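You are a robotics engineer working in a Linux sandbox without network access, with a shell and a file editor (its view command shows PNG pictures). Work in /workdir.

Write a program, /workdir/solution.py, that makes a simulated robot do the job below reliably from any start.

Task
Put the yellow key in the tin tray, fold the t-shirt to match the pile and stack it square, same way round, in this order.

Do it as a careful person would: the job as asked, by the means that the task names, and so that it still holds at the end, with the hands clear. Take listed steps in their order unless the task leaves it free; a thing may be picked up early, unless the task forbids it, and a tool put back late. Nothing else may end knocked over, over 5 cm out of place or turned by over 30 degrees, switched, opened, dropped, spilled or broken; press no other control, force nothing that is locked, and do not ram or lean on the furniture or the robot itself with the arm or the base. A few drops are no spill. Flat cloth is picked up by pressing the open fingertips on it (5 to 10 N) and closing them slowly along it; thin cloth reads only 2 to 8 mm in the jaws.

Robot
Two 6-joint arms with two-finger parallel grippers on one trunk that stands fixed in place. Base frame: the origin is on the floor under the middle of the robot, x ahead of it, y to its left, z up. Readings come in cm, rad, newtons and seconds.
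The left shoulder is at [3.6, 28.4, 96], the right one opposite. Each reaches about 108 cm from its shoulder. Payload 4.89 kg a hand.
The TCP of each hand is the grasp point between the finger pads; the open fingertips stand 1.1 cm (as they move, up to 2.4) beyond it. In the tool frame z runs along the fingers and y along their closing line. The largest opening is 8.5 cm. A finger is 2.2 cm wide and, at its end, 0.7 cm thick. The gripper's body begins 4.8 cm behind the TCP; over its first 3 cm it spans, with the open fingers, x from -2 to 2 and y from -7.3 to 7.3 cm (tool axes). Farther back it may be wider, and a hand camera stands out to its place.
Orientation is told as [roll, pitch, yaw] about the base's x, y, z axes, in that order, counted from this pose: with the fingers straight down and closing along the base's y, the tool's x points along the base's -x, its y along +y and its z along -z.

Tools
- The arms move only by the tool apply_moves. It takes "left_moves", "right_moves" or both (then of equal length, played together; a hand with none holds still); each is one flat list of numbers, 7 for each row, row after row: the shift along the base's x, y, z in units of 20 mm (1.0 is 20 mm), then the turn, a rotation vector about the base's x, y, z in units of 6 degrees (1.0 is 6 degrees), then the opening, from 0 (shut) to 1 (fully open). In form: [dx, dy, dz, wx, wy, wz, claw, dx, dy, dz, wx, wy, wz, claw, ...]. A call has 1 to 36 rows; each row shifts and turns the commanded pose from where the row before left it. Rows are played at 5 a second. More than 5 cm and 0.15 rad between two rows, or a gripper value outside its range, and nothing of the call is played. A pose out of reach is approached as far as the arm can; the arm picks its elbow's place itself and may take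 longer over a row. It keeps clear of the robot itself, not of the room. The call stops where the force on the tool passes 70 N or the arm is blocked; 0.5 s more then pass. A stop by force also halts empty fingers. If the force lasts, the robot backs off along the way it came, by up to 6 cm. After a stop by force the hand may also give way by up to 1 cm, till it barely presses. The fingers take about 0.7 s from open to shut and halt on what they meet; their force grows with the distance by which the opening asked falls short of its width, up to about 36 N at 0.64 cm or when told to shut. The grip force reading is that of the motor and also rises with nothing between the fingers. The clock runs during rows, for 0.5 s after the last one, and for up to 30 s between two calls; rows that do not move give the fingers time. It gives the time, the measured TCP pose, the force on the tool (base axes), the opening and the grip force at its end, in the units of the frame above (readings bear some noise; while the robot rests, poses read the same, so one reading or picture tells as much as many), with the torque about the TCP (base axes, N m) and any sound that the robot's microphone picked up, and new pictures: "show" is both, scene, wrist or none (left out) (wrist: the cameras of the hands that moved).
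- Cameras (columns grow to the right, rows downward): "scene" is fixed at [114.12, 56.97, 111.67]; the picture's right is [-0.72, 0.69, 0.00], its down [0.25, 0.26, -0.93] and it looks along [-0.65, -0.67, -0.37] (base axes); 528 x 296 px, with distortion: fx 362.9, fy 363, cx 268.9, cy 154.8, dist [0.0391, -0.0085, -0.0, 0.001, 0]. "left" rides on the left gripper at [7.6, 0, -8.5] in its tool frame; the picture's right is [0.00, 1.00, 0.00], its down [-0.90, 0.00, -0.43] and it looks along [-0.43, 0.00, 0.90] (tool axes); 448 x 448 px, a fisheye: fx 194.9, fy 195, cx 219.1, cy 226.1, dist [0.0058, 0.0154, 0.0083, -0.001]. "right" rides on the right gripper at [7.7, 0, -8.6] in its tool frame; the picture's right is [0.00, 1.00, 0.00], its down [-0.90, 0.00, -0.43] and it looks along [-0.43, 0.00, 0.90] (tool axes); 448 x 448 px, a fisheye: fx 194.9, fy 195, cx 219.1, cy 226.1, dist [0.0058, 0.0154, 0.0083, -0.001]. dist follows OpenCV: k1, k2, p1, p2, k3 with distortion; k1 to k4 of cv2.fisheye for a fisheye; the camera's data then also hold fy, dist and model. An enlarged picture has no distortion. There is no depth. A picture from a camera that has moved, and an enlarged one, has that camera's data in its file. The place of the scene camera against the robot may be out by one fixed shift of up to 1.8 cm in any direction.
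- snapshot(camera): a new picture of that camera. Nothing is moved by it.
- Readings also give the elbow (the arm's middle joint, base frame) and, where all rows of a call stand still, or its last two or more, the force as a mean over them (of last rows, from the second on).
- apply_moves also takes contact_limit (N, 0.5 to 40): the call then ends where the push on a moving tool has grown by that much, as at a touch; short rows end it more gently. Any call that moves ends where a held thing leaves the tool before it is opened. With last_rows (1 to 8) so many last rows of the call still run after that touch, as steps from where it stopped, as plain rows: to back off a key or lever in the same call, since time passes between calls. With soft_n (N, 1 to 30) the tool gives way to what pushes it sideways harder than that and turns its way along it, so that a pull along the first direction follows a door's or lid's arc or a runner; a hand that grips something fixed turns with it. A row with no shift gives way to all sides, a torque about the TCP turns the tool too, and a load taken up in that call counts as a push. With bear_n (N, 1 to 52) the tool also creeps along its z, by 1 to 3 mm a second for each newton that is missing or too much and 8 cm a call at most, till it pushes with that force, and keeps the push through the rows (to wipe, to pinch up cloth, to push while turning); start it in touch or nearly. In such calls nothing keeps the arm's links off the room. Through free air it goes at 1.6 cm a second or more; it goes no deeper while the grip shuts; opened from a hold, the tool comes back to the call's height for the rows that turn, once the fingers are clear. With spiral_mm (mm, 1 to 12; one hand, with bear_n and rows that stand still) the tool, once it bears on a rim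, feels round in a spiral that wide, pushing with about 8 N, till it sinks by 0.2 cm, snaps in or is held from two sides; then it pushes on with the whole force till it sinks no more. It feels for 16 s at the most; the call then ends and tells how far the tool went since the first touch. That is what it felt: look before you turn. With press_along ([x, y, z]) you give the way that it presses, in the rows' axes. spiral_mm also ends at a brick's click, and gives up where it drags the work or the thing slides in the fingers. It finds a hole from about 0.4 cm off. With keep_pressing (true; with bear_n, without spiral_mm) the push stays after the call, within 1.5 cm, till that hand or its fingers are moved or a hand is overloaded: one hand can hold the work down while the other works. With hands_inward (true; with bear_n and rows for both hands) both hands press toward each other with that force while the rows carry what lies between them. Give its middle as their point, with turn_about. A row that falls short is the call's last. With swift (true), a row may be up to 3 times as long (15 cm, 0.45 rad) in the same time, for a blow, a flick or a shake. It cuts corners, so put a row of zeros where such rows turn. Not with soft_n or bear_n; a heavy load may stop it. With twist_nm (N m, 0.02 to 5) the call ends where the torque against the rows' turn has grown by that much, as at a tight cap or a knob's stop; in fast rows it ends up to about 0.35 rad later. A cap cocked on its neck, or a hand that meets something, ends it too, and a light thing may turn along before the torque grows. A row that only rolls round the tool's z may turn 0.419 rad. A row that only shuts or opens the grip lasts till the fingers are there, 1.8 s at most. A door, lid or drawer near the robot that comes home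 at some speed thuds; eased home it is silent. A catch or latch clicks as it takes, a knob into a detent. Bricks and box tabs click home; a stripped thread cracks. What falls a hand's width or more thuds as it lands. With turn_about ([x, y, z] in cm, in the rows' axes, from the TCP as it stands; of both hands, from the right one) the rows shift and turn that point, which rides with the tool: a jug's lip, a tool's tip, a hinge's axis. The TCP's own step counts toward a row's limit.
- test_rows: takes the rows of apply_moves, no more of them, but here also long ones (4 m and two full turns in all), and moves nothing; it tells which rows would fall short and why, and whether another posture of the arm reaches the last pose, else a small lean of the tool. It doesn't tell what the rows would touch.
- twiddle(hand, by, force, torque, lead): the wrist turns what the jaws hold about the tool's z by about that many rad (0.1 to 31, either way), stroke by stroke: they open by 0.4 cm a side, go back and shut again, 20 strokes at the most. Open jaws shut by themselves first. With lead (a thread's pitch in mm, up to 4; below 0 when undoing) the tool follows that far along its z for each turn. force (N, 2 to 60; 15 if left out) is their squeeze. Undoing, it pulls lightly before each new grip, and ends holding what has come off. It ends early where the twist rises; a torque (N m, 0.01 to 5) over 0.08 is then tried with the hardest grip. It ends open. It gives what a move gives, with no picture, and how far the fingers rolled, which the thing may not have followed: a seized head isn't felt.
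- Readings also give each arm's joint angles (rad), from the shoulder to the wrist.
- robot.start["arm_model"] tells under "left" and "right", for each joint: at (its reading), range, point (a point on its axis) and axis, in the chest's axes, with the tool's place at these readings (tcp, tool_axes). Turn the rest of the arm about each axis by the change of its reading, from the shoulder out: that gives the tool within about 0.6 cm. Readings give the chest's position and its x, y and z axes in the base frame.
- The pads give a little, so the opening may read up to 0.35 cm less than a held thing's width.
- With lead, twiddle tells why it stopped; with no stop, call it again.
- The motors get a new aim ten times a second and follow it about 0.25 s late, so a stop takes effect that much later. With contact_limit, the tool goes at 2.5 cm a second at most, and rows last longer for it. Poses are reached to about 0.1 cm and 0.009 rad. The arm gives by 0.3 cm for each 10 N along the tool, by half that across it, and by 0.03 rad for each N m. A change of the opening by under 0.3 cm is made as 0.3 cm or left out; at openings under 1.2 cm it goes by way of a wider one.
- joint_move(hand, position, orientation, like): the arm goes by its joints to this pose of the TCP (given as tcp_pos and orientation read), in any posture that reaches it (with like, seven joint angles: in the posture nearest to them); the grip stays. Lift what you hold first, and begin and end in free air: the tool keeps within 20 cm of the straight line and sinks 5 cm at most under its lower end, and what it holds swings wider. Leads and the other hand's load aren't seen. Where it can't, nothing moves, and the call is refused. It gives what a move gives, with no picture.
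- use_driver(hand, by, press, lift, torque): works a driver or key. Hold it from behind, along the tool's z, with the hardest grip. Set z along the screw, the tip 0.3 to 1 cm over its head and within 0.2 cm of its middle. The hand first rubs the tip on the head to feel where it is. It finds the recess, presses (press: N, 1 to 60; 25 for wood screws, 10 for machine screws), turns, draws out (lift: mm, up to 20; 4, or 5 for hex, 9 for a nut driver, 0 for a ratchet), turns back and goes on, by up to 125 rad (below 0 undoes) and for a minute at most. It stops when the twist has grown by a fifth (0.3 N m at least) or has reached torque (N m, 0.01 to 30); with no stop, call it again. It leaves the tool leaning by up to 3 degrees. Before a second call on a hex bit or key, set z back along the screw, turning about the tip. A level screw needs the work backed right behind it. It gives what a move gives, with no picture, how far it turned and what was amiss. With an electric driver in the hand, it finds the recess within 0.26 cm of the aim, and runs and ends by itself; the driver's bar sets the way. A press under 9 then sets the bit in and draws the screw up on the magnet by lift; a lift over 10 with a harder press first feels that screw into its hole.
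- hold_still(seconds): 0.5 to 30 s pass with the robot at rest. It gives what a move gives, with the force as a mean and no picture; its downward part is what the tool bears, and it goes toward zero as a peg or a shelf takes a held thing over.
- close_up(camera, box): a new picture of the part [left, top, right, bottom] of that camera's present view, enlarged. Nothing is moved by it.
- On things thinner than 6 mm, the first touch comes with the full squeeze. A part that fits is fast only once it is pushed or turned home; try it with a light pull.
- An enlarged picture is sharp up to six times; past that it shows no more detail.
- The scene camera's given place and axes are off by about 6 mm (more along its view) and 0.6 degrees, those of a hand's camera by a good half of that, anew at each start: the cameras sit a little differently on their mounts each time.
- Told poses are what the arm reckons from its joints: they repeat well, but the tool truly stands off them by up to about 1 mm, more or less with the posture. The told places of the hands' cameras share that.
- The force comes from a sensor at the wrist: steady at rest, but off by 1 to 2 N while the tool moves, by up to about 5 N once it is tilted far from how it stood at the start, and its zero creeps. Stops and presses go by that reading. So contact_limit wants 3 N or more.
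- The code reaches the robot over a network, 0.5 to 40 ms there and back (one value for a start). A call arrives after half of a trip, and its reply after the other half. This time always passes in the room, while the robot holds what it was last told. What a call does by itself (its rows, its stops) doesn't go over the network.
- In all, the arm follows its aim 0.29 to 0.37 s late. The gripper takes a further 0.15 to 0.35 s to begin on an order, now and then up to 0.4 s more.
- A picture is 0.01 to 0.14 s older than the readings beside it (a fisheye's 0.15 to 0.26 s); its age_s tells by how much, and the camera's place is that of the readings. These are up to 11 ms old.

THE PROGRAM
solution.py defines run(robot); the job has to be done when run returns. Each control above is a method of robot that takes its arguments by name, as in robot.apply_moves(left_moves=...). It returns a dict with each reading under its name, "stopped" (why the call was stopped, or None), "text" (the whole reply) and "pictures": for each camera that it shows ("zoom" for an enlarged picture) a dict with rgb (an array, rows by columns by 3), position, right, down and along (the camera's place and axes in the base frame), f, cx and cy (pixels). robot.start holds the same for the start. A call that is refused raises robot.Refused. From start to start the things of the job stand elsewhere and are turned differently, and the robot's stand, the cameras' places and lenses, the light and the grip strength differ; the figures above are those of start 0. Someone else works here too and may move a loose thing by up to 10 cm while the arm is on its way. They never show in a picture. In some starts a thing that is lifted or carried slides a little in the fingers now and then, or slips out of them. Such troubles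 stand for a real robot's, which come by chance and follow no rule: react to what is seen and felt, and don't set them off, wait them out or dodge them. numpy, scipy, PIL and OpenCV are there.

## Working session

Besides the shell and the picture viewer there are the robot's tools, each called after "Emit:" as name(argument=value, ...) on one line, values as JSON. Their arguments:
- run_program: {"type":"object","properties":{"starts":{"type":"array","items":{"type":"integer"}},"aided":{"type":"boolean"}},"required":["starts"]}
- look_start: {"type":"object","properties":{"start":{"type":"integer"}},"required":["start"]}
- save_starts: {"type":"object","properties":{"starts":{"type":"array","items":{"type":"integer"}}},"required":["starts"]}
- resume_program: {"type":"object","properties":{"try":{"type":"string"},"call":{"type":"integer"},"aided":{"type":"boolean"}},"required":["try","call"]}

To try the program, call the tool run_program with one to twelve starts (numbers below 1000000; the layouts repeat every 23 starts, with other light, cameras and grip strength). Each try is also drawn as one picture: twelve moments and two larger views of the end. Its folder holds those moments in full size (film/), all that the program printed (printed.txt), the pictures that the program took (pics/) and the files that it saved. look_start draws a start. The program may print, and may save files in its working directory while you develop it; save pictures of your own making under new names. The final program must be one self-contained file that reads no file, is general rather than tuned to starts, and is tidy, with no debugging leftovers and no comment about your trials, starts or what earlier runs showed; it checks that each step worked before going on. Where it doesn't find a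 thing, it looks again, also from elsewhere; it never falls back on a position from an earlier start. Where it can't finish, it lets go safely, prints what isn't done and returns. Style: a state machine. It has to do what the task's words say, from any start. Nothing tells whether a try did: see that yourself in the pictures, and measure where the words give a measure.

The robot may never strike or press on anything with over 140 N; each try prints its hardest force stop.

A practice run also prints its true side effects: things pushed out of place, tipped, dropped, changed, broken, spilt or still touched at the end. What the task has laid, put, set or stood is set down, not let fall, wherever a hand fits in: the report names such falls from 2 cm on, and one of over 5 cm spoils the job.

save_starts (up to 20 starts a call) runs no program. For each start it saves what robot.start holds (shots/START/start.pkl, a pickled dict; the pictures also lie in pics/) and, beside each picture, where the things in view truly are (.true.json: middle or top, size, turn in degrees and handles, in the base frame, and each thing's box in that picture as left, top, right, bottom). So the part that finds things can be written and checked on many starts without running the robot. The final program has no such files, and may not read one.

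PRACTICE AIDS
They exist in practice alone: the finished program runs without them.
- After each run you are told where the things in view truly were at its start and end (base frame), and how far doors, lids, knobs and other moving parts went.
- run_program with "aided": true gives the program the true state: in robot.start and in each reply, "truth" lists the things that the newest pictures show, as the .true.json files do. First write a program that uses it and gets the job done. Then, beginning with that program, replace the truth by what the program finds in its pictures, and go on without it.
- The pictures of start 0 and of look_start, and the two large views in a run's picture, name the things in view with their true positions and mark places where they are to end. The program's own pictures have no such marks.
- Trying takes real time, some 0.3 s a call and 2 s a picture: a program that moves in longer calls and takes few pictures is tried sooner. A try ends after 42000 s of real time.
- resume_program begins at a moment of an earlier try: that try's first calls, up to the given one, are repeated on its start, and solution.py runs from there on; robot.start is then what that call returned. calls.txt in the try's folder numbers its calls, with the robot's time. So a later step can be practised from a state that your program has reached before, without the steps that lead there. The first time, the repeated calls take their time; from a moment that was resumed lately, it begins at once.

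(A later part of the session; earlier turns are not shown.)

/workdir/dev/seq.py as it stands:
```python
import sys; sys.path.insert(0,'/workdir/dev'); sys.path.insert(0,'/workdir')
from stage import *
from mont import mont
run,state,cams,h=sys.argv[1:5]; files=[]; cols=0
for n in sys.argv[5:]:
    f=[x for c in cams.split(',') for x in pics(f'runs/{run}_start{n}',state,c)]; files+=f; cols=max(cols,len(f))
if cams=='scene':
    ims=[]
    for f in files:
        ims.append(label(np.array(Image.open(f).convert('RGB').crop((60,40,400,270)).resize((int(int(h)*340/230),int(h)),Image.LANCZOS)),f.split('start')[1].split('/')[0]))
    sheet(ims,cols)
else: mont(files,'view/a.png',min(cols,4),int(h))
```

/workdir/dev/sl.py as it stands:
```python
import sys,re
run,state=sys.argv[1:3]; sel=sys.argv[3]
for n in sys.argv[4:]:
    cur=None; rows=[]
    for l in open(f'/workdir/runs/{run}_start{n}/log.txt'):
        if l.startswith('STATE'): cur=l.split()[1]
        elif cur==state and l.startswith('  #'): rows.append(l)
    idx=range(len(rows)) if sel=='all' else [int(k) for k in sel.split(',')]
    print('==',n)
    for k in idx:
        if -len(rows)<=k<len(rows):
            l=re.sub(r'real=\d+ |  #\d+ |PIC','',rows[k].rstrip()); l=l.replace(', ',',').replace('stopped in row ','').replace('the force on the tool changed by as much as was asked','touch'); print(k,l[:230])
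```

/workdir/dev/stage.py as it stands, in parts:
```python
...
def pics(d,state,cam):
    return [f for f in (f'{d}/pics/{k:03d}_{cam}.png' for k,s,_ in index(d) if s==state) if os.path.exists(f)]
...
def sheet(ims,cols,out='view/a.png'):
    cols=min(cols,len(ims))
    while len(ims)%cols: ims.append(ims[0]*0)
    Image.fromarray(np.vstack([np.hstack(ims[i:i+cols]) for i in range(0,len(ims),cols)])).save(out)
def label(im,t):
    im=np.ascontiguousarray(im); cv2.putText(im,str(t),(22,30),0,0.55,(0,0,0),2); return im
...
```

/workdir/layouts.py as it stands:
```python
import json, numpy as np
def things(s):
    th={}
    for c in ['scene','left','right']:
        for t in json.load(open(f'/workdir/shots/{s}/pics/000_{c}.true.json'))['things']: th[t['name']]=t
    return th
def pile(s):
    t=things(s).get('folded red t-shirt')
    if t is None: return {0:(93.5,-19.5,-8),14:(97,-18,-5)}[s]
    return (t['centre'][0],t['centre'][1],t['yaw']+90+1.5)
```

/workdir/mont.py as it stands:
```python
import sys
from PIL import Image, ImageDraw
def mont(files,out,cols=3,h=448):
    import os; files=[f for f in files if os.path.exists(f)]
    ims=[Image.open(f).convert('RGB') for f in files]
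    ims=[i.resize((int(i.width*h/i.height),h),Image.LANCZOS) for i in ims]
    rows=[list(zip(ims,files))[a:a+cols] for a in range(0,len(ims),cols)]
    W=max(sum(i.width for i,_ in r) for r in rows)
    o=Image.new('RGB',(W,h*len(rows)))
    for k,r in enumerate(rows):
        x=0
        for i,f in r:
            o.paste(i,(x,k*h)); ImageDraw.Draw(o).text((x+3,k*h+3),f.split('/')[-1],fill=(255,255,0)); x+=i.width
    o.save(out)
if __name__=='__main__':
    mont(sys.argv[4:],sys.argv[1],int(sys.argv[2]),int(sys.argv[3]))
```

View /workdir/view/b.png

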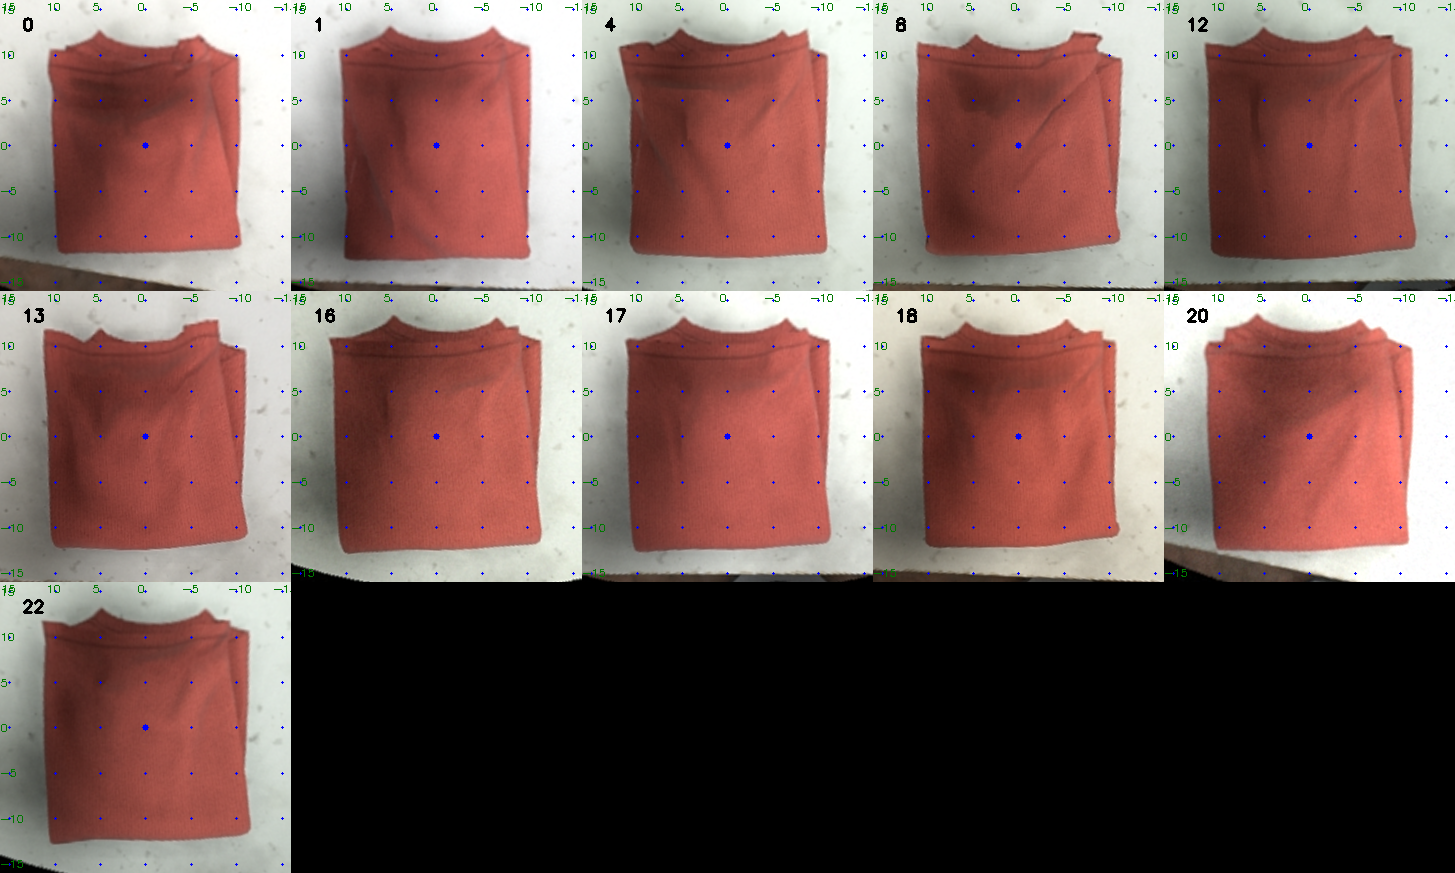

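View /workdir/view/a.png

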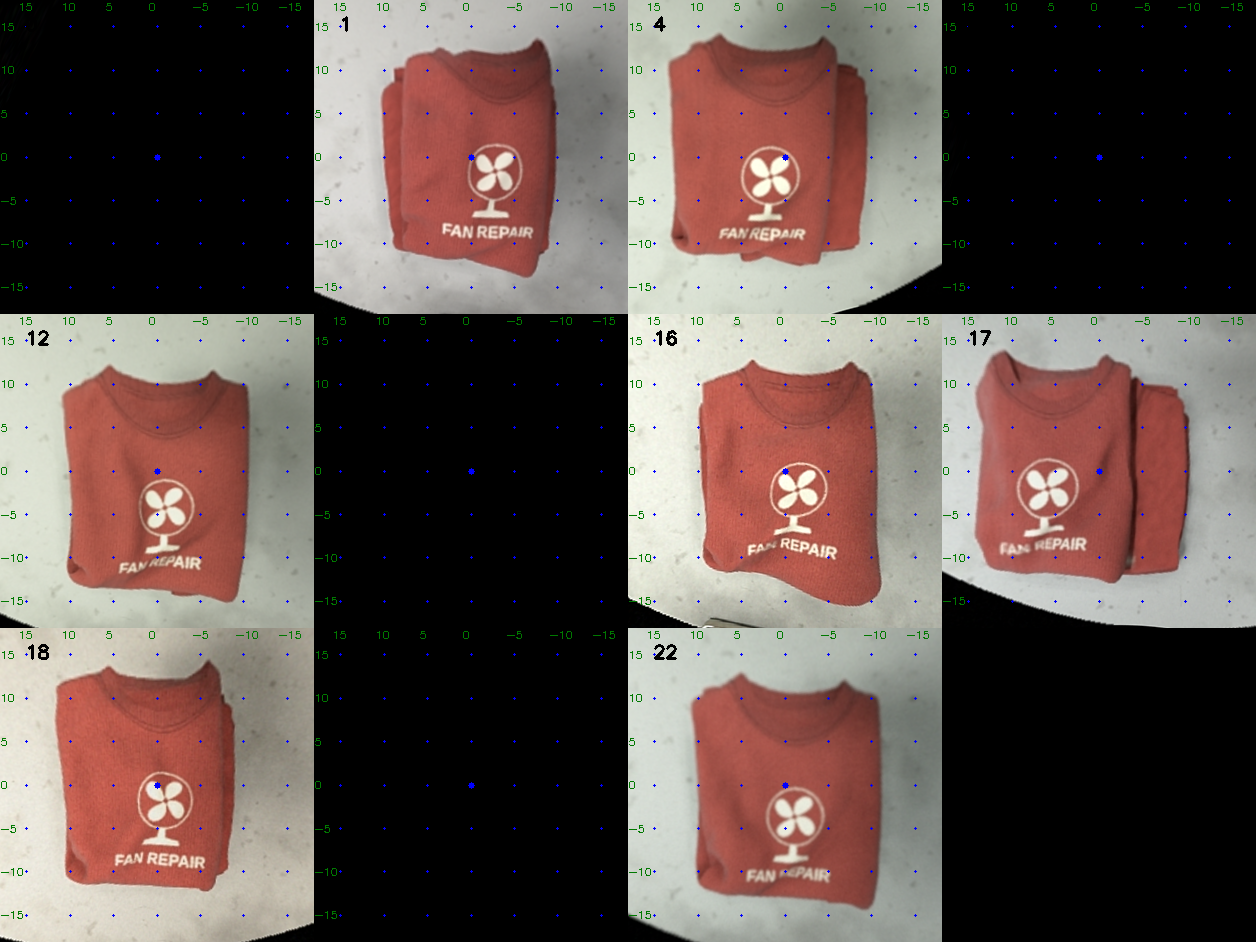

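```bash
cd /workdir; python3 dev/sl.py 013 stack 4,5,6 0 1 4 8 12 13 16 17 18 20 22 | sed 's/ gf=[0-9.]*//g'
```

```text
== 0
4 t=92.7 r [80.7,11.4,77.1] o=[25,0,9] f=[-0.9,1.5,0.7] gap=5.0 STOP 6 (right hand): touch; the
5 t=94.8 l [63.1,8.9,76.8] o=[25,0,-26] f=[2.1,-0.4,8.4] gap=0.49 | r [80.6,12.1,76.6] o=[25,0,9] f=[-1.7,-0.6,3.8] gap=0.32   
6 t=97.2 l [63.0,8.9,77.0] o=[25,0,-26] f=[1.6,1.4,1.4] gap=3.39 | r [80.6,12.2,76.7] o=[25,0,9] f=[-2.2,1.2,1.6] gap=3.46
== 1
4 t=93.6 r [73.2,13.1,77.2] o=[25,0,1] f=[1.2,0.9,2.5] gap=5.05 STOP 6 (right hand): touch; the
5 t=95.8 l [56.5,13.6,76.8] o=[25,0,-33] f=[0.3,0.2,8.8] gap=0.69 | r [73.2,13.9,76.7] o=[25,0,1] f=[0.9,-1.5,4.4] gap=0.43   
6 t=98.6 l [56.5,13.6,77.0] o=[25,0,-33] f=[1.7,0.8,2.0] gap=3.43 | r [73.2,13.9,77.0] o=[25,0,1] f=[0.7,0.5,2.2] gap=3.43
== 4
4 t=92.3 r [73.0,8.8,77.2] o=[25,0,1] f=[1.9,0.7,3.4] gap=4.97 STOP 6 (right hand): touch; the
5 t=95.1 l [55.3,9.4,76.7] o=[25,0,-34] f=[0.9,0.1,7.4] gap=0.65 | r [72.9,9.7,76.8] o=[25,0,1] f=[0.1,0.0,7.3] gap=0.65   
6 t=98.1 l [54.2,18.2,103.2] o=[0,-35,1] f=[0.0,-2.8,-1.8] gap=0.43 | r [72.4,18.2,103.7] o=[8,-8,0] f=[-0.1,-0.1,0.2] gap=0.43   
== 8
4 t=103.9 r [79.4,24.0,77.2] o=[29,-4,1] f=[-0.2,-0.2,1.4] gap=5.04 STOP 6 (right hand): touch; the
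5 t=106.0 l [60.9,24.6,76.8] o=[25,0,-34] f=[-0.7,2.1,11.5] gap=0.52 | r [79.4,24.8,76.5] o=[29,-4,1] f=[-0.5,-1.9,4.4] gap=0.48   
6 t=109.0 l [60.9,24.7,77.0] o=[26,0,-34] f=[-1.3,1.6,3.3] gap=3.36 | r [79.4,24.8,76.5] o=[29,-4,1] f=[-0.5,-0.2,3.6] gap=3.49
== 12
4 t=94.8 r [72.9,24.2,77.2] o=[25,0,-1] f=[0.2,0.1,0.3] gap=4.97 STOP 6 (right hand): touch; the
5 t=97.4 l [55.2,24.5,76.7] o=[25,0,-36] f=[-0.7,2.1,9.0] gap=0.68 | r [73.0,25.0,76.9] o=[25,0,-1] f=[-1.0,-0.9,5.9] gap=0.68   
6 t=100.7 l [54.5,33.8,104.1] o=[0,-35,-1] f=[2.9,3.0,-1.0] gap=0.41 | r [72.1,32.6,104.1] o=[25,-23,-6] f=[-0.6,0.9,-1.6] gap=0.59   
== 13
4 t=97.5 r [85.0,13.8,77.2] o=[25,-4,1] f=[0.5,0.4,0.8] gap=5.04 STOP 6 (right hand): touch; the
5 t=100.3 l [67.5,13.6,76.8] o=[25,0,-33] f=[-1.0,-0.5,7.8] gap=0.76 | r [85.0,14.6,76.6] o=[25,-4,2] f=[-0.9,1.1,4.8] gap=0.37   
6 t=103.7 l [67.5,13.5,76.9] o=[25,0,-33] f=[-0.8,0.1,2.8] gap=3.45 | r [84.9,14.7,76.8] o=[25,-3,2] f=[-1.2,-0.3,3.5] gap=3.45
== 16
4 t=97.2 r [73.3,11.0,77.2] o=[25,0,3] f=[0.6,-1.3,0.7] gap=5.04 STOP 6 (right hand): touch; the
5 t=99.3 l [55.5,10.5,76.8] o=[26,0,-32] f=[0.6,0.6,11.0] gap=0.36 | r [73.3,11.8,76.6] o=[25,0,3] f=[-0.5,-2.9,4.0] gap=0.56   
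6 t=102.7 l [54.2,19.6,104.4] o=[-1,-35,3] f=[0.3,0.1,0.5] gap=0.32 | r [72.3,20.2,105.0] o=[8,-12,2] f=[0.7,-1.3,-1.4] gap=0.48   
== 17
4 t=91.5 r [73.0,8.6,77.2] o=[25,0,0] f=[0.7,-0.2,3.3] gap=5.05 STOP 6 (right hand): touch; the
5 t=94.3 l [55.3,9.0,76.8] o=[25,0,-35] f=[2.3,0.2,8.2] gap=0.57 | r [73.0,9.4,76.8] o=[25,0,0] f=[-0.2,-1.4,9.4] gap=0.49   
6 t=96.5 l [55.3,9.0,76.9] o=[26,-1,-35] f=[1.3,0.3,1.4] gap=3.43 | r [73.0,9.4,77.0] o=[25,0,0] f=[0.7,0.2,4.2] gap=3.35
== 18
4 t=120.1 r [74.6,7.4,77.2] o=[25,0,1] f=[-1.3,0.0,0.9] gap=5.04 STOP 6 (right hand): touch; the
5 t=122.1 l [57.0,7.2,76.8] o=[26,0,-33] f=[1.6,1.6,10.9] gap=0.81 | r [74.6,8.2,76.9] o=[26,0,1] f=[-0.8,0.1,10.6] gap=0.72   
6 t=125.2 l [55.9,16.4,102.6] o=[-1,-35,2] f=[0.5,0.1,0.1] gap=0.69 | r [74.0,16.7,102.9] o=[3,-8,2] f=[-0.3,0.1,-0.7] gap=0.6   
== 20
4 t=95.4 r [79.4,10.3,77.1] o=[25,0,11] f=[0.4,-0.1,1.9] gap=5.03 STOP 5 (right hand): touch; the
5 t=97.3 l [61.9,7.5,76.8] o=[25,0,-23] f=[1.0,0.9,10.4] gap=0.41 | r [79.3,11.1,76.5] o=[25,0,11] f=[0.0,-1.6,3.4] gap=0.37   
6 t=101.0 l [62.0,7.5,77.0] o=[25,0,-23] f=[-0.1,0.1,-0.1] gap=3.37 | r [79.3,11.1,76.5] o=[25,0,11] f=[-0.8,-0.7,3.5] gap=3.4
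== 22
4 t=95.1 r [74.1,12.9,77.1] o=[25,0,5] f=[1.2,0.3,1.3] gap=4.98 STOP 6 (right hand): touch; the
5 t=97.2 l [57.5,12.1,76.8] o=[25,0,-30] f=[-3.4,-1.7,7.2] gap=0.68 | r [74.0,14.0,76.7] o=[25,0,5] f=[1.2,-1.6,7.3] gap=0.61   
6 t=100.8 l [55.8,21.1,103.8] o=[0,-34,5] f=[-1.8,0.1,-0.6] gap=0.61 | r [72.6,22.2,104.1] o=[11,-13,4] f=[0.0,0.3,-0.1] gap=0.49   
```

```bash
cd /workdir; python3 dev/seq.py 013 stack scene 250 16 12 22 18; cp view/a.png view/b.png; python3 dev/sl.py 013 stack 7,8,9,10 16 12 22 18 4| sed 's/ gf=[0-9.]*//g'; grep -o 'real=[0-9]*' runs/013_start16/log.txt | cut -d= -f2 | tr '\n' ' '
```

```text
== 16
7 t=109.7 l [72.2,-41.4,102.1] o=[-56,-17,40] f=[2.0,0.1,1.5] gap=0.28 | r [90.5,-38.5,103.2] o=[0,0,14] f=[0.9,0.3,-0.7] gap=0.36   
8 t=114.6 l [67.6,-21.3,81.8] o=[-36,0,49] f=[0.9,0.2,1.3] gap=0.28 | r [85.1,-16.8,81.7] o=[-35,0,14] f=[1.0,1.6,1.1] gap=0.32   
9 t=116.9 l [64.5,-16.8,88.8] o=[-35,0,49] f=[0.7,0.2,0.7] gap=2.2 | r [82.0,-12.5,88.7] o=[-35,0,14] f=[0.8,0.8,0.2] gap=2.24
10 t=120.5 l [56.0,47.9,100.4] o=[-1,0,0] f=[-0.1,-0.5,-0.3] gap=2.2
== 12
7 t=107.2 l [77.2,-30.8,102.3] o=[-27,-37,25] f=[2.6,5.0,-1.1] gap=0.41 | r [95.3,-28.6,102.9] o=[-2,-12,10] f=[-0.8,0.5,-1.2] gap=0.57   
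8 t=111.0 l [74.3,-9.6,81.4] o=[-48,0,44] f=[4.0,3.6,-0.7] gap=0.41 | r [91.6,-7.2,81.8] o=[-28,-18,7] f=[-0.4,-1.5,0.6] gap=0.57   
9 t=113.2 l [71.6,-5.2,88.4] o=[-48,0,44] f=[3.3,3.2,-2.0] gap=2.19 | r [88.9,-2.6,88.7] o=[-28,-18,7] f=[-0.1,0.2,-0.5] gap=2.16
10 t=116.2 l [55.9,48.0,100.5] o=[0,0,0] f=[-0.1,-0.5,0.1] gap=2.19
== 22
7 t=107.4 l [74.9,-40.1,101.4] o=[-62,-17,43] f=[-1.0,2.5,3.2] gap=0.57 | r [92.0,-37.7,102.7] o=[-1,-4,13] f=[-0.6,0.5,0.7] gap=0.49   
8 t=112.5 l [71.2,-21.1,81.7] o=[-35,0,48] f=[0.1,0.5,3.1] gap=0.57 | r [87.4,-17.0,81.8] o=[-35,0,13] f=[-2.2,-1.2,0.2] gap=0.46   
9 t=115.8 l [68.2,-16.7,88.7] o=[-35,0,48] f=[0.1,1.1,1.0] gap=2.24 | r [84.4,-12.6,88.7] o=[-35,0,13] f=[-0.9,-1.0,-0.2] gap=2.24
10 t=119.4 l [56.0,48.0,100.4] o=[0,0,0] f=[-0.4,-1.2,-0.4] gap=2.24
== 18
7 t=131.7 l [79.4,-37.7,100.0] o=[-65,-25,35] f=[1.2,0.9,-0.4] gap=0.63 | r [97.5,-39.4,101.6] o=[0,-12,-1] f=[-0.9,0.6,-0.6] gap=0.6   
8 t=135.7 l [80.2,-20.6,81.5] o=[-46,-2,35] f=[1.3,0.6,-0.2] gap=0.63 | r [97.5,-21.1,81.9] o=[-23,-20,-3] f=[-0.4,-1.6,1.7] gap=0.57   
9 t=137.9 l [78.2,-16.2,88.5] o=[-46,-2,35] f=[0.7,1.0,-0.8] gap=2.25 | r [95.5,-16.6,88.8] o=[-23,-20,-3] f=[0.3,-0.8,-0.3] gap=2.16
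10 t=141.6 l [55.9,48.0,100.5] o=[0,0,0] f=[0.2,-0.3,0.6] gap=2.25
== 4
7 t=104.5 l [74.2,-27.0,101.7] o=[0,-35,-17] f=[-0.4,-2.2,-1.1] gap=0.43 | r [91.8,-32.7,102.2] o=[4,1,-18] f=[-0.3,0.6,0.0] gap=0.43   
8 t=108.2 l [80.3,-9.1,81.8] o=[-35,0,18] f=[0.4,-2.2,0.9] gap=0.41 | r [96.2,-14.9,82.2] o=[-5,-23,-24] f=[-1.4,-0.9,1.6] gap=0.43   
9 t=110.5 l [79.7,-4.8,88.8] o=[-35,0,18] f=[-0.2,-1.0,-0.4] gap=2.21 | r [95.5,-10.6,89.0] o=[-5,-23,-24] f=[-1.1,-0.4,-0.4] gap=2.23
10 t=113.7 l [56.0,48.0,100.5] o=[0,0,0] f=[0.3,-0.9,-0.4] gap=2.21
6 13 6 6 6 4 6 8 5 11 8 8 7 10 7 7 8 53 286 297 138 11 10 95 266 364 116 9 35 107 153 292 386 243 182 14 8 9 4 81 134 198 291 407 294 94 9 10 
```

View /workdir/view/b.png

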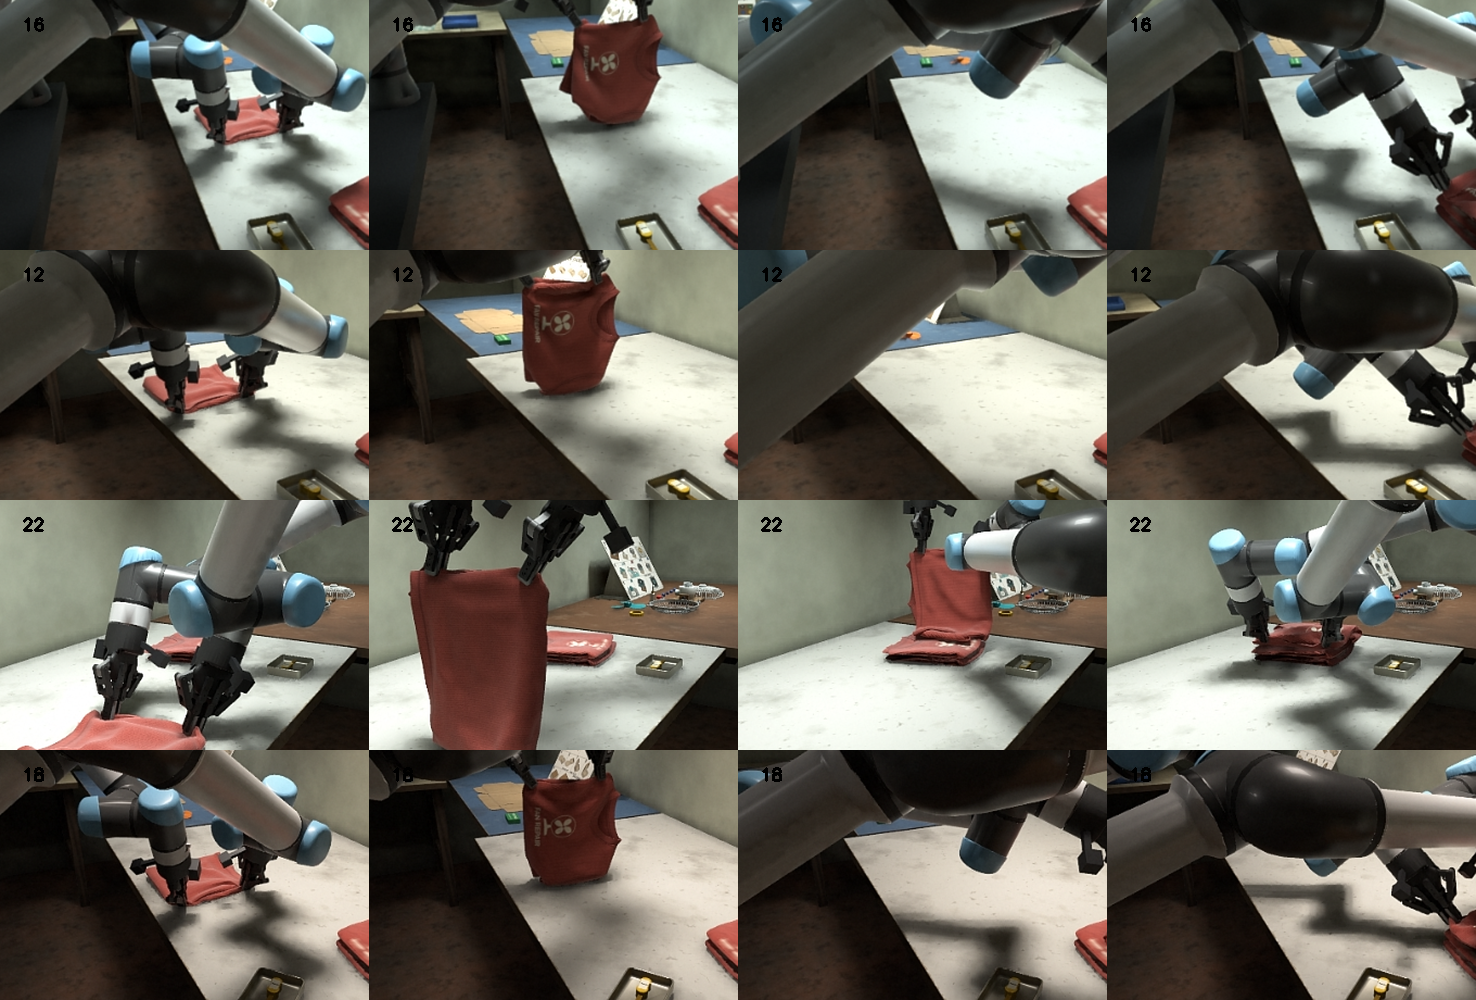

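```bash
cd /workdir; python3 - <<'E'
import sys; sys.path.insert(0,'dev')
from stage import *
ims=[]
f=pics('runs/013_start22','stack','scene')
ims.append(np.array(Image.open(f[2]).convert('RGB').crop((170,60,330,210)).resize((480,450),Image.LANCZOS)))
f=pics('runs/013_start16','stack','scene')
ims.append(np.array(Image.open(f[1]).convert('RGB').crop((210,25,370,175)).resize((480,450),Image.LANCZOS)))
f=pics('runs/013_start12','stack','scene')
ims.append(np.array(Image.open(f[1]).convert('RGB').crop((160,35,320,185)).resize((480,450),Image.LANCZOS)))
for n in (22,16,12):
    f=pics(f'runs/013_start{n}','stack','right')
    ims.append(np.array(Image.open(f[2]).convert('RGB').resize((480,450),Image.LANCZOS)))
sheet(ims,3,'view/b.png')
E
```

```text
(no output)
```

View /workdir/view/b.png

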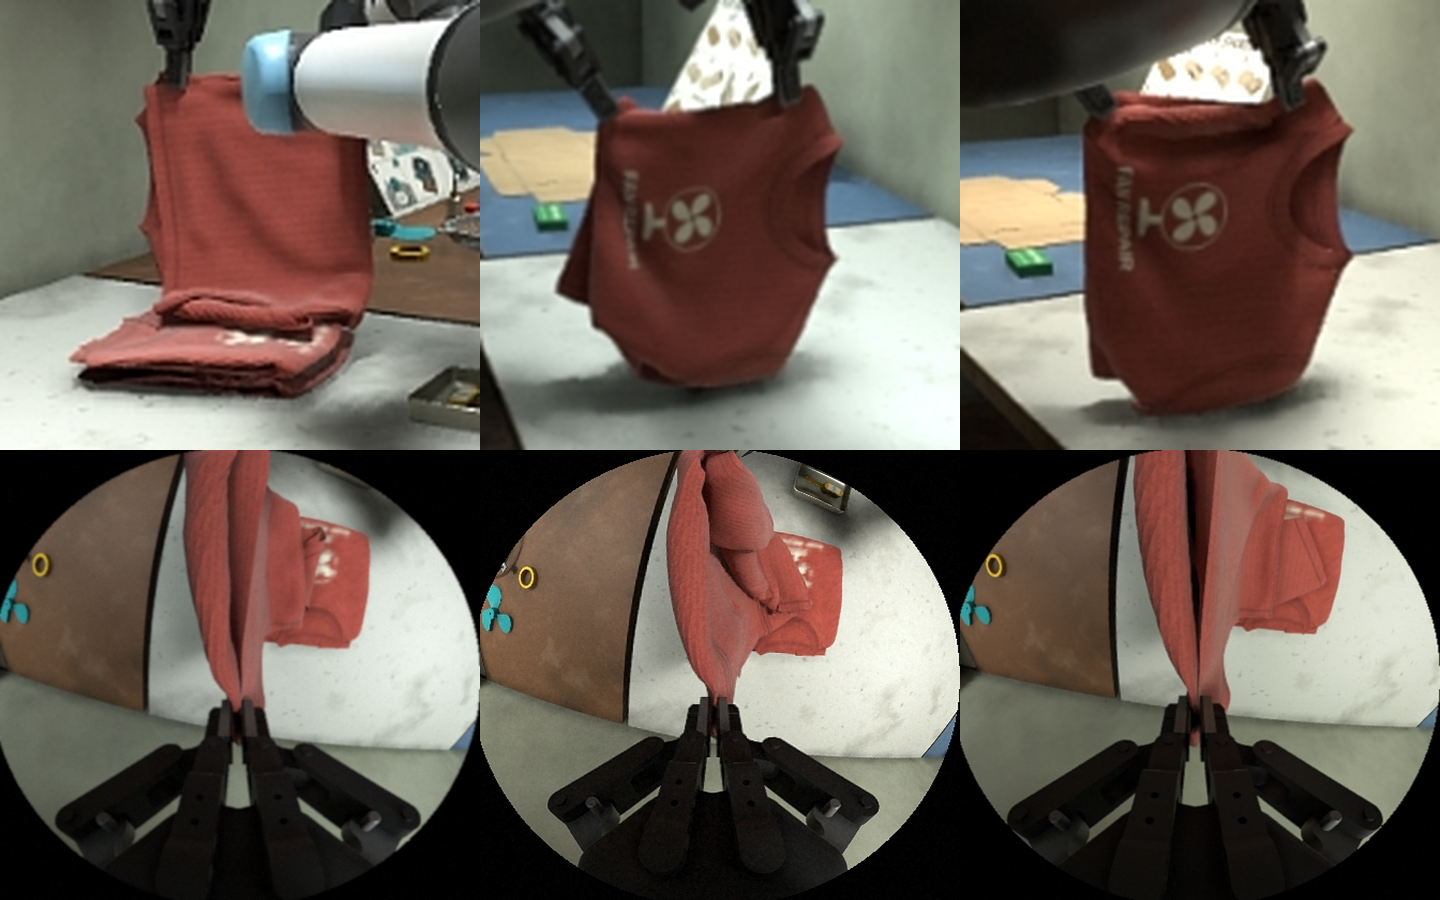

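```bash
cd /workdir; for n in 0 1 8 13 17 20; do echo "== $n"; grep -B3 'not in the fingers\|^held' runs/013_start$n/log.txt | grep PIC | sed -E 's/.*l \[([^]]*)\].*gap=([0-9.]*) gf.*\| r \[([^]]*)\].*gap=([0-9.]*) .*/\2 \4/' | cut -c1-120 | tr '\n' ';'; echo; done; python3 dev/sl.py 013 fold_hem all 14 | tail -6; python3 - <<'E'
import sys; sys.path.insert(0,'dev')
from stage import *
ims=[]
for n in (0,13,20):
    f=pics(f'runs/013_start{n}','stack','right')
    for g in f[:4]: ims.append(label(np.array(Image.open(g).convert('RGB').crop((130,130,330,330)).resize((360,360),Image.LANCZOS)),n))
sheet(ims,4,'view/b.png')
E
```

```text
== 0
0.49 0.32;0.53 0.49;0.59 0.38;0.56 0.45;
== 1
0.69 0.43;0.69 0.49;0.69 0.59;
== 8
0.52 0.48;0.6 0.52;0.52 0.52;0.56 0.43;
== 13
0.76 0.37;0.69 0.48;0.71 0.44;0.64 0.48;
== 17
0.57 0.49;0.43 0.59;  #58 t=141.4 real=96 r [95.0, -32.2, 80.8] o=[25, 0, 7] f=[0.6, -1.9, 5.8] gap=0.27 gf=37.4   PIC;  #66 t=154.0 real=88 r [94.9, -31.9, 80.8] o=[25, 0, 6] f=[0.7, -2.1, 5.7] gap=0.27 gf=36.4   PIC;
== 20
0.41 0.37;0.48 0.33;0.67 0.48;0.59 0.37;
2 t=66.5 r [67.1,29.2,77.0] o=[0,-6,82] f=[0.0,0.2,2.8] gap=3.6 gf=0.3 STOP 5 (right hand): touch; the
3 t=69.2 l [71.2,45.5,77.0] o=[0,0,-98] f=[-1.4,0.3,5.6] gap=0.31 gf=9.3 | r [68.7,28.9,77.1] o=[0,-6,82] f=[-1.6,1.3,7.9] gap=0.31 gf=8.9   
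4 t=74.3 l [64.2,41.4,94.1] o=[-1,0,-88] f=[0.0,0.7,-0.7] gap=0.31 gf=9.2 | r [64.6,25.2,94.0] o=[-3,0,91] f=[0.2,-0.1,0.5] gap=0.28 gf=7.8   
5 t=77.0 l [85.5,44.0,78.6] o=[-17,4,-88] f=[0.0,0.2,-0.8] gap=0.31 gf=9.5 | r [84.2,26.2,77.8] o=[-42,-34,115] f=[0.6,1.1,1.4] gap=0.28 gf=8.4   
6 t=78.7 l [90.0,44.2,78.5] o=[-17,4,-88] f=[0.1,-0.3,-0.6] gap=2.2 gf=0.0 | r [88.0,26.2,77.8] o=[-42,-34,115] f=[0.5,1.3,1.2] gap=2.2 gf=0.0  SHORT time: 78.7 left_tcp_pos: [90.02,44.2,78.53] left_orientation: [-0.299,0.063,-1.541
7 t=80.0 l [88.0,44.3,90.5] o=[-17,4,-88] f=[0.5,-0.1,-0.1] gap=2.2 gf=0.1 | r [86.0,26.3,89.7] o=[-42,-34,115] f=[0.7,1.2,1.2] gap=2.2 gf=0.1
```

View /workdir/view/b.png

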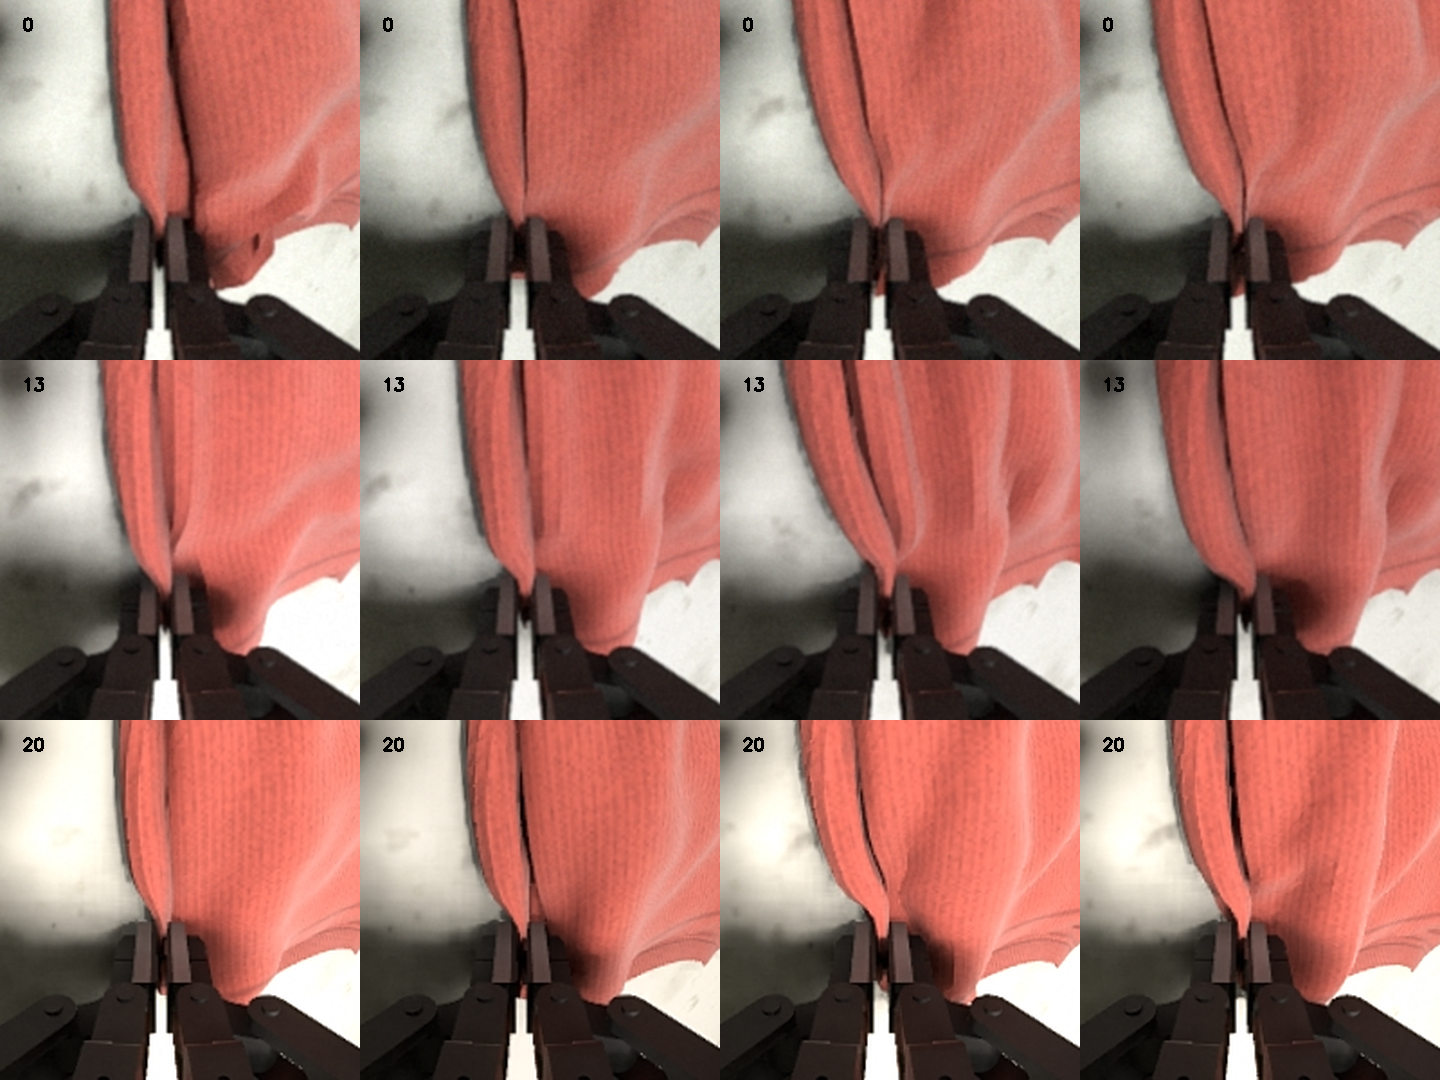

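```bash
cd /workdir; tail -32 runs/013_start17/calls.txt | cut -c1-150 | head -14; grep -n 'STATE\|offset' runs/013_start17/log.txt | tail -12; grep -A1 'STATE see_stack' runs/013_start17/log.txt | head -2 | cut -c1-100; sed -n 1,87p dev/mock2.py
```

```text
47 101.1 s apply_moves
48 103.2 s apply_moves
49 106.0 s apply_moves
50 107.0 s apply_moves
51 108.7 s apply_moves
52 110.4 s apply_moves
53 113.1 s apply_moves
54 113.4 s test_rows
55 116.2 s apply_moves
56 116.5 s test_rows
57 122.8 s apply_moves
58 123.1 s test_rows
59 126.6 s apply_moves
60 128.9 s apply_moves
52:STATE see_packet 78.6
55:STATE stack 82.3
65:STATE see_packet 97.8
68:STATE stack 101.1
81:STATE see_stack 132.3
83:offset 4.3 outline [[-12.0, 11.4], [-9.0, 13.0]]
84:STATE square 134.6
93:STATE see_stack 145.0
95:offset 4.0 outline [[-7.6, 11.4], [-8.8, 12.8]]
96:STATE square 147.3
105:STATE see_stack 157.8
107:offset 4.9 outline [[-12.0, 11.2], [-10.2, 12.4]]
STATE see_stack 132.3
  #54 t=134.6 real=7 r [99.2, -27.9, 100.3] o=[0, -18, -1] f=[1.3, 0.8, -0.7] gap=8.53 gf=0.2   PIC
"""Kinematic stand-in with drawn pictures, only to catch errors before a slow run."""
import sys, pickle, numpy as np, cv2, time
sys.path.insert(0,'/workdir')
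from layouts import things, pile
G={}
src=open('/workdir/solution.py').read(); exec(compile(src,'solution.py','exec'),G)
Rot,Frame,HO=G['Rot'],G['Frame'],G['HALF_OUTLINE']
jobs=[]; J=G['Job']; init=J.__init__
def i2(s,r): init(s,r); jobs.append(s)
J.__init__=i2
def rect(a,b,c,d): return np.array([(a,c),(b,c),(b,d),(a,d)],float)
class Mock:
    class Refused(Exception): pass
    def __init__(s,n):
        s.start=pickle.load(open(f'/workdir/shots/{n}/start.pkl','rb')); s.s=dict(s.start); T=things(n)
        c=np.array(T['red t-shirt']['own_corners']); ax=(c[2]+c[3]-c[0]-c[1])
        s.F=Frame(np.array([*(c[0]+c[1])[:2]/2,74.3]),np.degrees(np.arctan2(ax[1],ax[0])))
        p={0:(91.4,-22.3,-2),14:(93.5,-16.5,17)}.get(n,pile(n)); s.G=Frame(np.array([p[0],p[1],77.3]),p[2])
        s.K=Frame(np.array([*T['yellow key']['centre'][:2],75.2]),T['yellow key']['yaw']+90); s.T=Frame(np.array([*T['tin tray']['centre'][:2],75.8]),T['tin tray']['yaw'])
        s.edge={4:45,2:45,16:45,22:45,15:45,0:55,5:55,8:55,10:55,20:55,13:60,14:60}.get(n,50); s.stage=0; s.claw={'left':1,'right':1}; s.worst={}; s.key=True; s.off=3; s.path=[]
        k=s.start['pictures']['left']; c,r=np.meshgrid(np.arange(448),np.arange(448)); x=(c-k['cx'])/k['f']; y=(r-k['cy'])/k['fy']; t=np.hypot(x,y)+1e-9
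        s.ray=np.stack([x/t*np.sin(t),y/t*np.sin(t),np.cos(t)],-1); s.k=k
    def render(s,h):
        R=Rot.from_euler('xyz',s.s[h+'_orientation'])*Rot.from_euler('y',180,degrees=True); p=np.array(s.s[h+'_tcp_pos'])+R.apply([7.6,0,-8.5])
        A=R.apply([[0,1,0],[-.902,0,-.431],[-.431,0,.902]]); d=s.ray@A; im=np.full((448,448,3),(50,35,28),np.uint8)
        def draw(F,poly,col):
            t=(F.origin[2]-p[2])/np.minimum(d[...,2],-1e-3); uv=F.local((p+d*t[...,None]).reshape(-1,3))[:,:2].reshape(448,448,2)
            m=np.zeros((1500,1500),np.uint8); cv2.fillPoly(m,[np.round((poly+[10,75])*10).astype(np.int32)+[100,0]][:1] if 0 else [np.round((poly+[20,60])*10).astype(np.int32)],1)
            q=((uv+[20,60])*10).astype(np.float32); im[cv2.remap(m,q[...,0],q[...,1],cv2.INTER_NEAREST)>0]=col
        draw(Frame(np.array([0,0,74.])),rect(s.edge,s.edge+76,-50,75),(220,220,215))
        full=np.vstack([HO,HO[::-1]*[1,-1]]); st=s.stage
        if st>=1: full[:,1]=np.maximum(full[:,1],-10.6)
        if st>=2: full[:,1]=np.minimum(full[:,1],10.6)
        if st==3: full[:,0]=np.maximum(full[:,0],25.5)
        if st<4: draw(s.F,full,(205,95,85))
        draw(s.G,rect(-11.6,11.6,-10.5,10.5),(205,95,85))
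        if st>=4: draw(s.G.moved(w=2),rect(-6,0,-3,3)+[0,s.off],(230,230,230))
        draw(s.T,rect(-5.5,5.5,-4.25,4.25),(70,70,70)); draw(s.T,rect(-4.9,4.9,-3.65,3.65),(170,170,170))
        if s.key:
            for r,c in ((rect(-3.9,.4,-1,1),(230,190,60)),(rect(0,3.9,-.5,.5),(230,190,60)),(rect(-3,-.3,-.7,.7),(230,230,230))): draw(s.K,r,c)
        return dict(s.k,rgb=im,position=p,right=A[0],down=A[1],along=A[2],dist=np.zeros(4))
    def test_rows(s,**kw): return dict(text='every row is in reach')
    def snapshot(s,camera): return dict(s.s,pictures={camera:s.render(camera)})
    def note(s,k,v):
        if v<s.worst.get(k,(1e9,))[0]: s.worst[k]=(round(float(v),1),round(s.s['time']))
    def apply_moves(s,show='none',contact_limit=None,**kw):
        H=[h for h in ('left','right') if h+'_moves' in kw]; rows={h:np.array(kw[h+'_moves']).reshape(-1,7) for h in H}; A=jobs[-1].arms; s.s['stopped']=None
        n=len(rows[H[0]]); assert n<=36 and all(len(r)==n for r in rows.values())
        P={h:(np.array(s.s[h+'_tcp_pos']),Rot.from_euler('xyz',s.s[h+'_orientation'])) for h in ('left','right')}
        for i in range(n):
            for h in H:
                r=rows[h][i]; assert np.linalg.norm(r[:3])*2<=5 and np.radians(np.linalg.norm(r[3:6])*6)<=0.15 and 0<=r[6]<=1,r
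                P[h]=(P[h][0]+2*r[:3],Rot.from_rotvec(np.radians(6*r[3:6]))*P[h][1])
                if s.claw[h]==0 and r[6]>0 and h=='left': s.stage+=1
                if h=='right' and abs(s.claw[h]*8.5-1.3)<.01 and r[6]*8.5>2:
                    s.K=Frame(s.T.origin-[0,0,.4],s.T.yaw); s.key=True
                if s.stage>=4 and len(H)==1 and h=='right' and r[6]==0: s.off=0
                s.claw[h]=r[6]
            L={h:A.links(h,P[h][0]+2.35*P[h][1].apply([0,0,-1]),Rot.concatenate([P[h][1]])) for h in P}
            for h in H:
                s.note('reach'+h[0],L[h][0][0]); s.note('cam',L[h][1][0]-74)
                x=P[h][1].apply([1,0,0]); lk=L[h][2][0,7]-L[h][2][0,10]; z=P[h][1].apply([0,0,-1]); s.note('j6',175-abs(np.degrees(np.arctan2(np.cross(lk,x)@z,lk@x)))); s.note('x',P[h][0][0])
            s.path.append((s.s['time'],dict(P)))
            s.note('apart',(G['cdist'](L['left'][2][0],L['right'][2][0])-L['left'][3][:,None]-L['right'][3]).min())
            if s.stage==2 and s.claw['left']==0 and len(H)==2:
                hd=(P['left'][0]+P['right'][0])/2; tail=s.F.at(38,0); v=(tail-hd)[:2]
                if np.linalg.norm(v)>36: s.F=Frame(np.array([*hd[:2],74.3]),np.degrees(np.arctan2(v[1],v[0]))).moved(-2)
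            if contact_limit:
                p,R=P[H[0]]; low=min((p+R.apply([0,k*s.claw[H[0]]*4.25,-2.15]))[2] for k in (-1,1))
                if low<74.2+4*(s.stage>=4)+(0.6 if abs(s.claw[H[0]]*8.5-1.3)<.01 else 0): s.s['stopped']='touch'; break
        for h in H:
            s.s[h+'_tcp_pos']=P[h][0].round(2).tolist(); s.s[h+'_orientation']=P[h][1].as_euler('xyz').round(3).tolist(); g=s.claw[h]*8.5
            s.s[h+'_finger_gap']=1.88 if abs(g-1.3)<.01 else round(max(0.7,g),2)
            if abs(g-1.3)<.01: s.key=False
        s.s['time']+=(i+1)*0.2+0.5
        return dict(s.s,text='',pictures={h:s.render(h) for h in H} if show!='none' else {})
if __name__=='__main__':
    import io,contextlib,traceback
    G['SHOTS']=G['TOFILE']=False
    for n in map(int,sys.argv[2:]):
        m=Mock(n); o=io.StringIO()
        try:
            with contextlib.redirect_stdout(o): G['run'](m)
        except Exception: o.write(traceback.format_exc()[-700:]); print(o.getvalue()[-1100:])
        if sys.argv[1]=='v': print(o.getvalue())
        elif 'TROUBLE' in o.getvalue() or 'CRASH' in o.getvalue(): print(o.getvalue()[-700:])
        print(n,'t',round(m.s['time']),m.worst,[l[l.find('start'):] if l[0]=='h' else l[5:] for l in o.getvalue().split('\n') if l.startswith(('held','spot'))],'packet',np.round([*jobs[-1].packet.origin[:2],jobs[-1].packet.yaw]) if jobs[-1].packet else None)
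```

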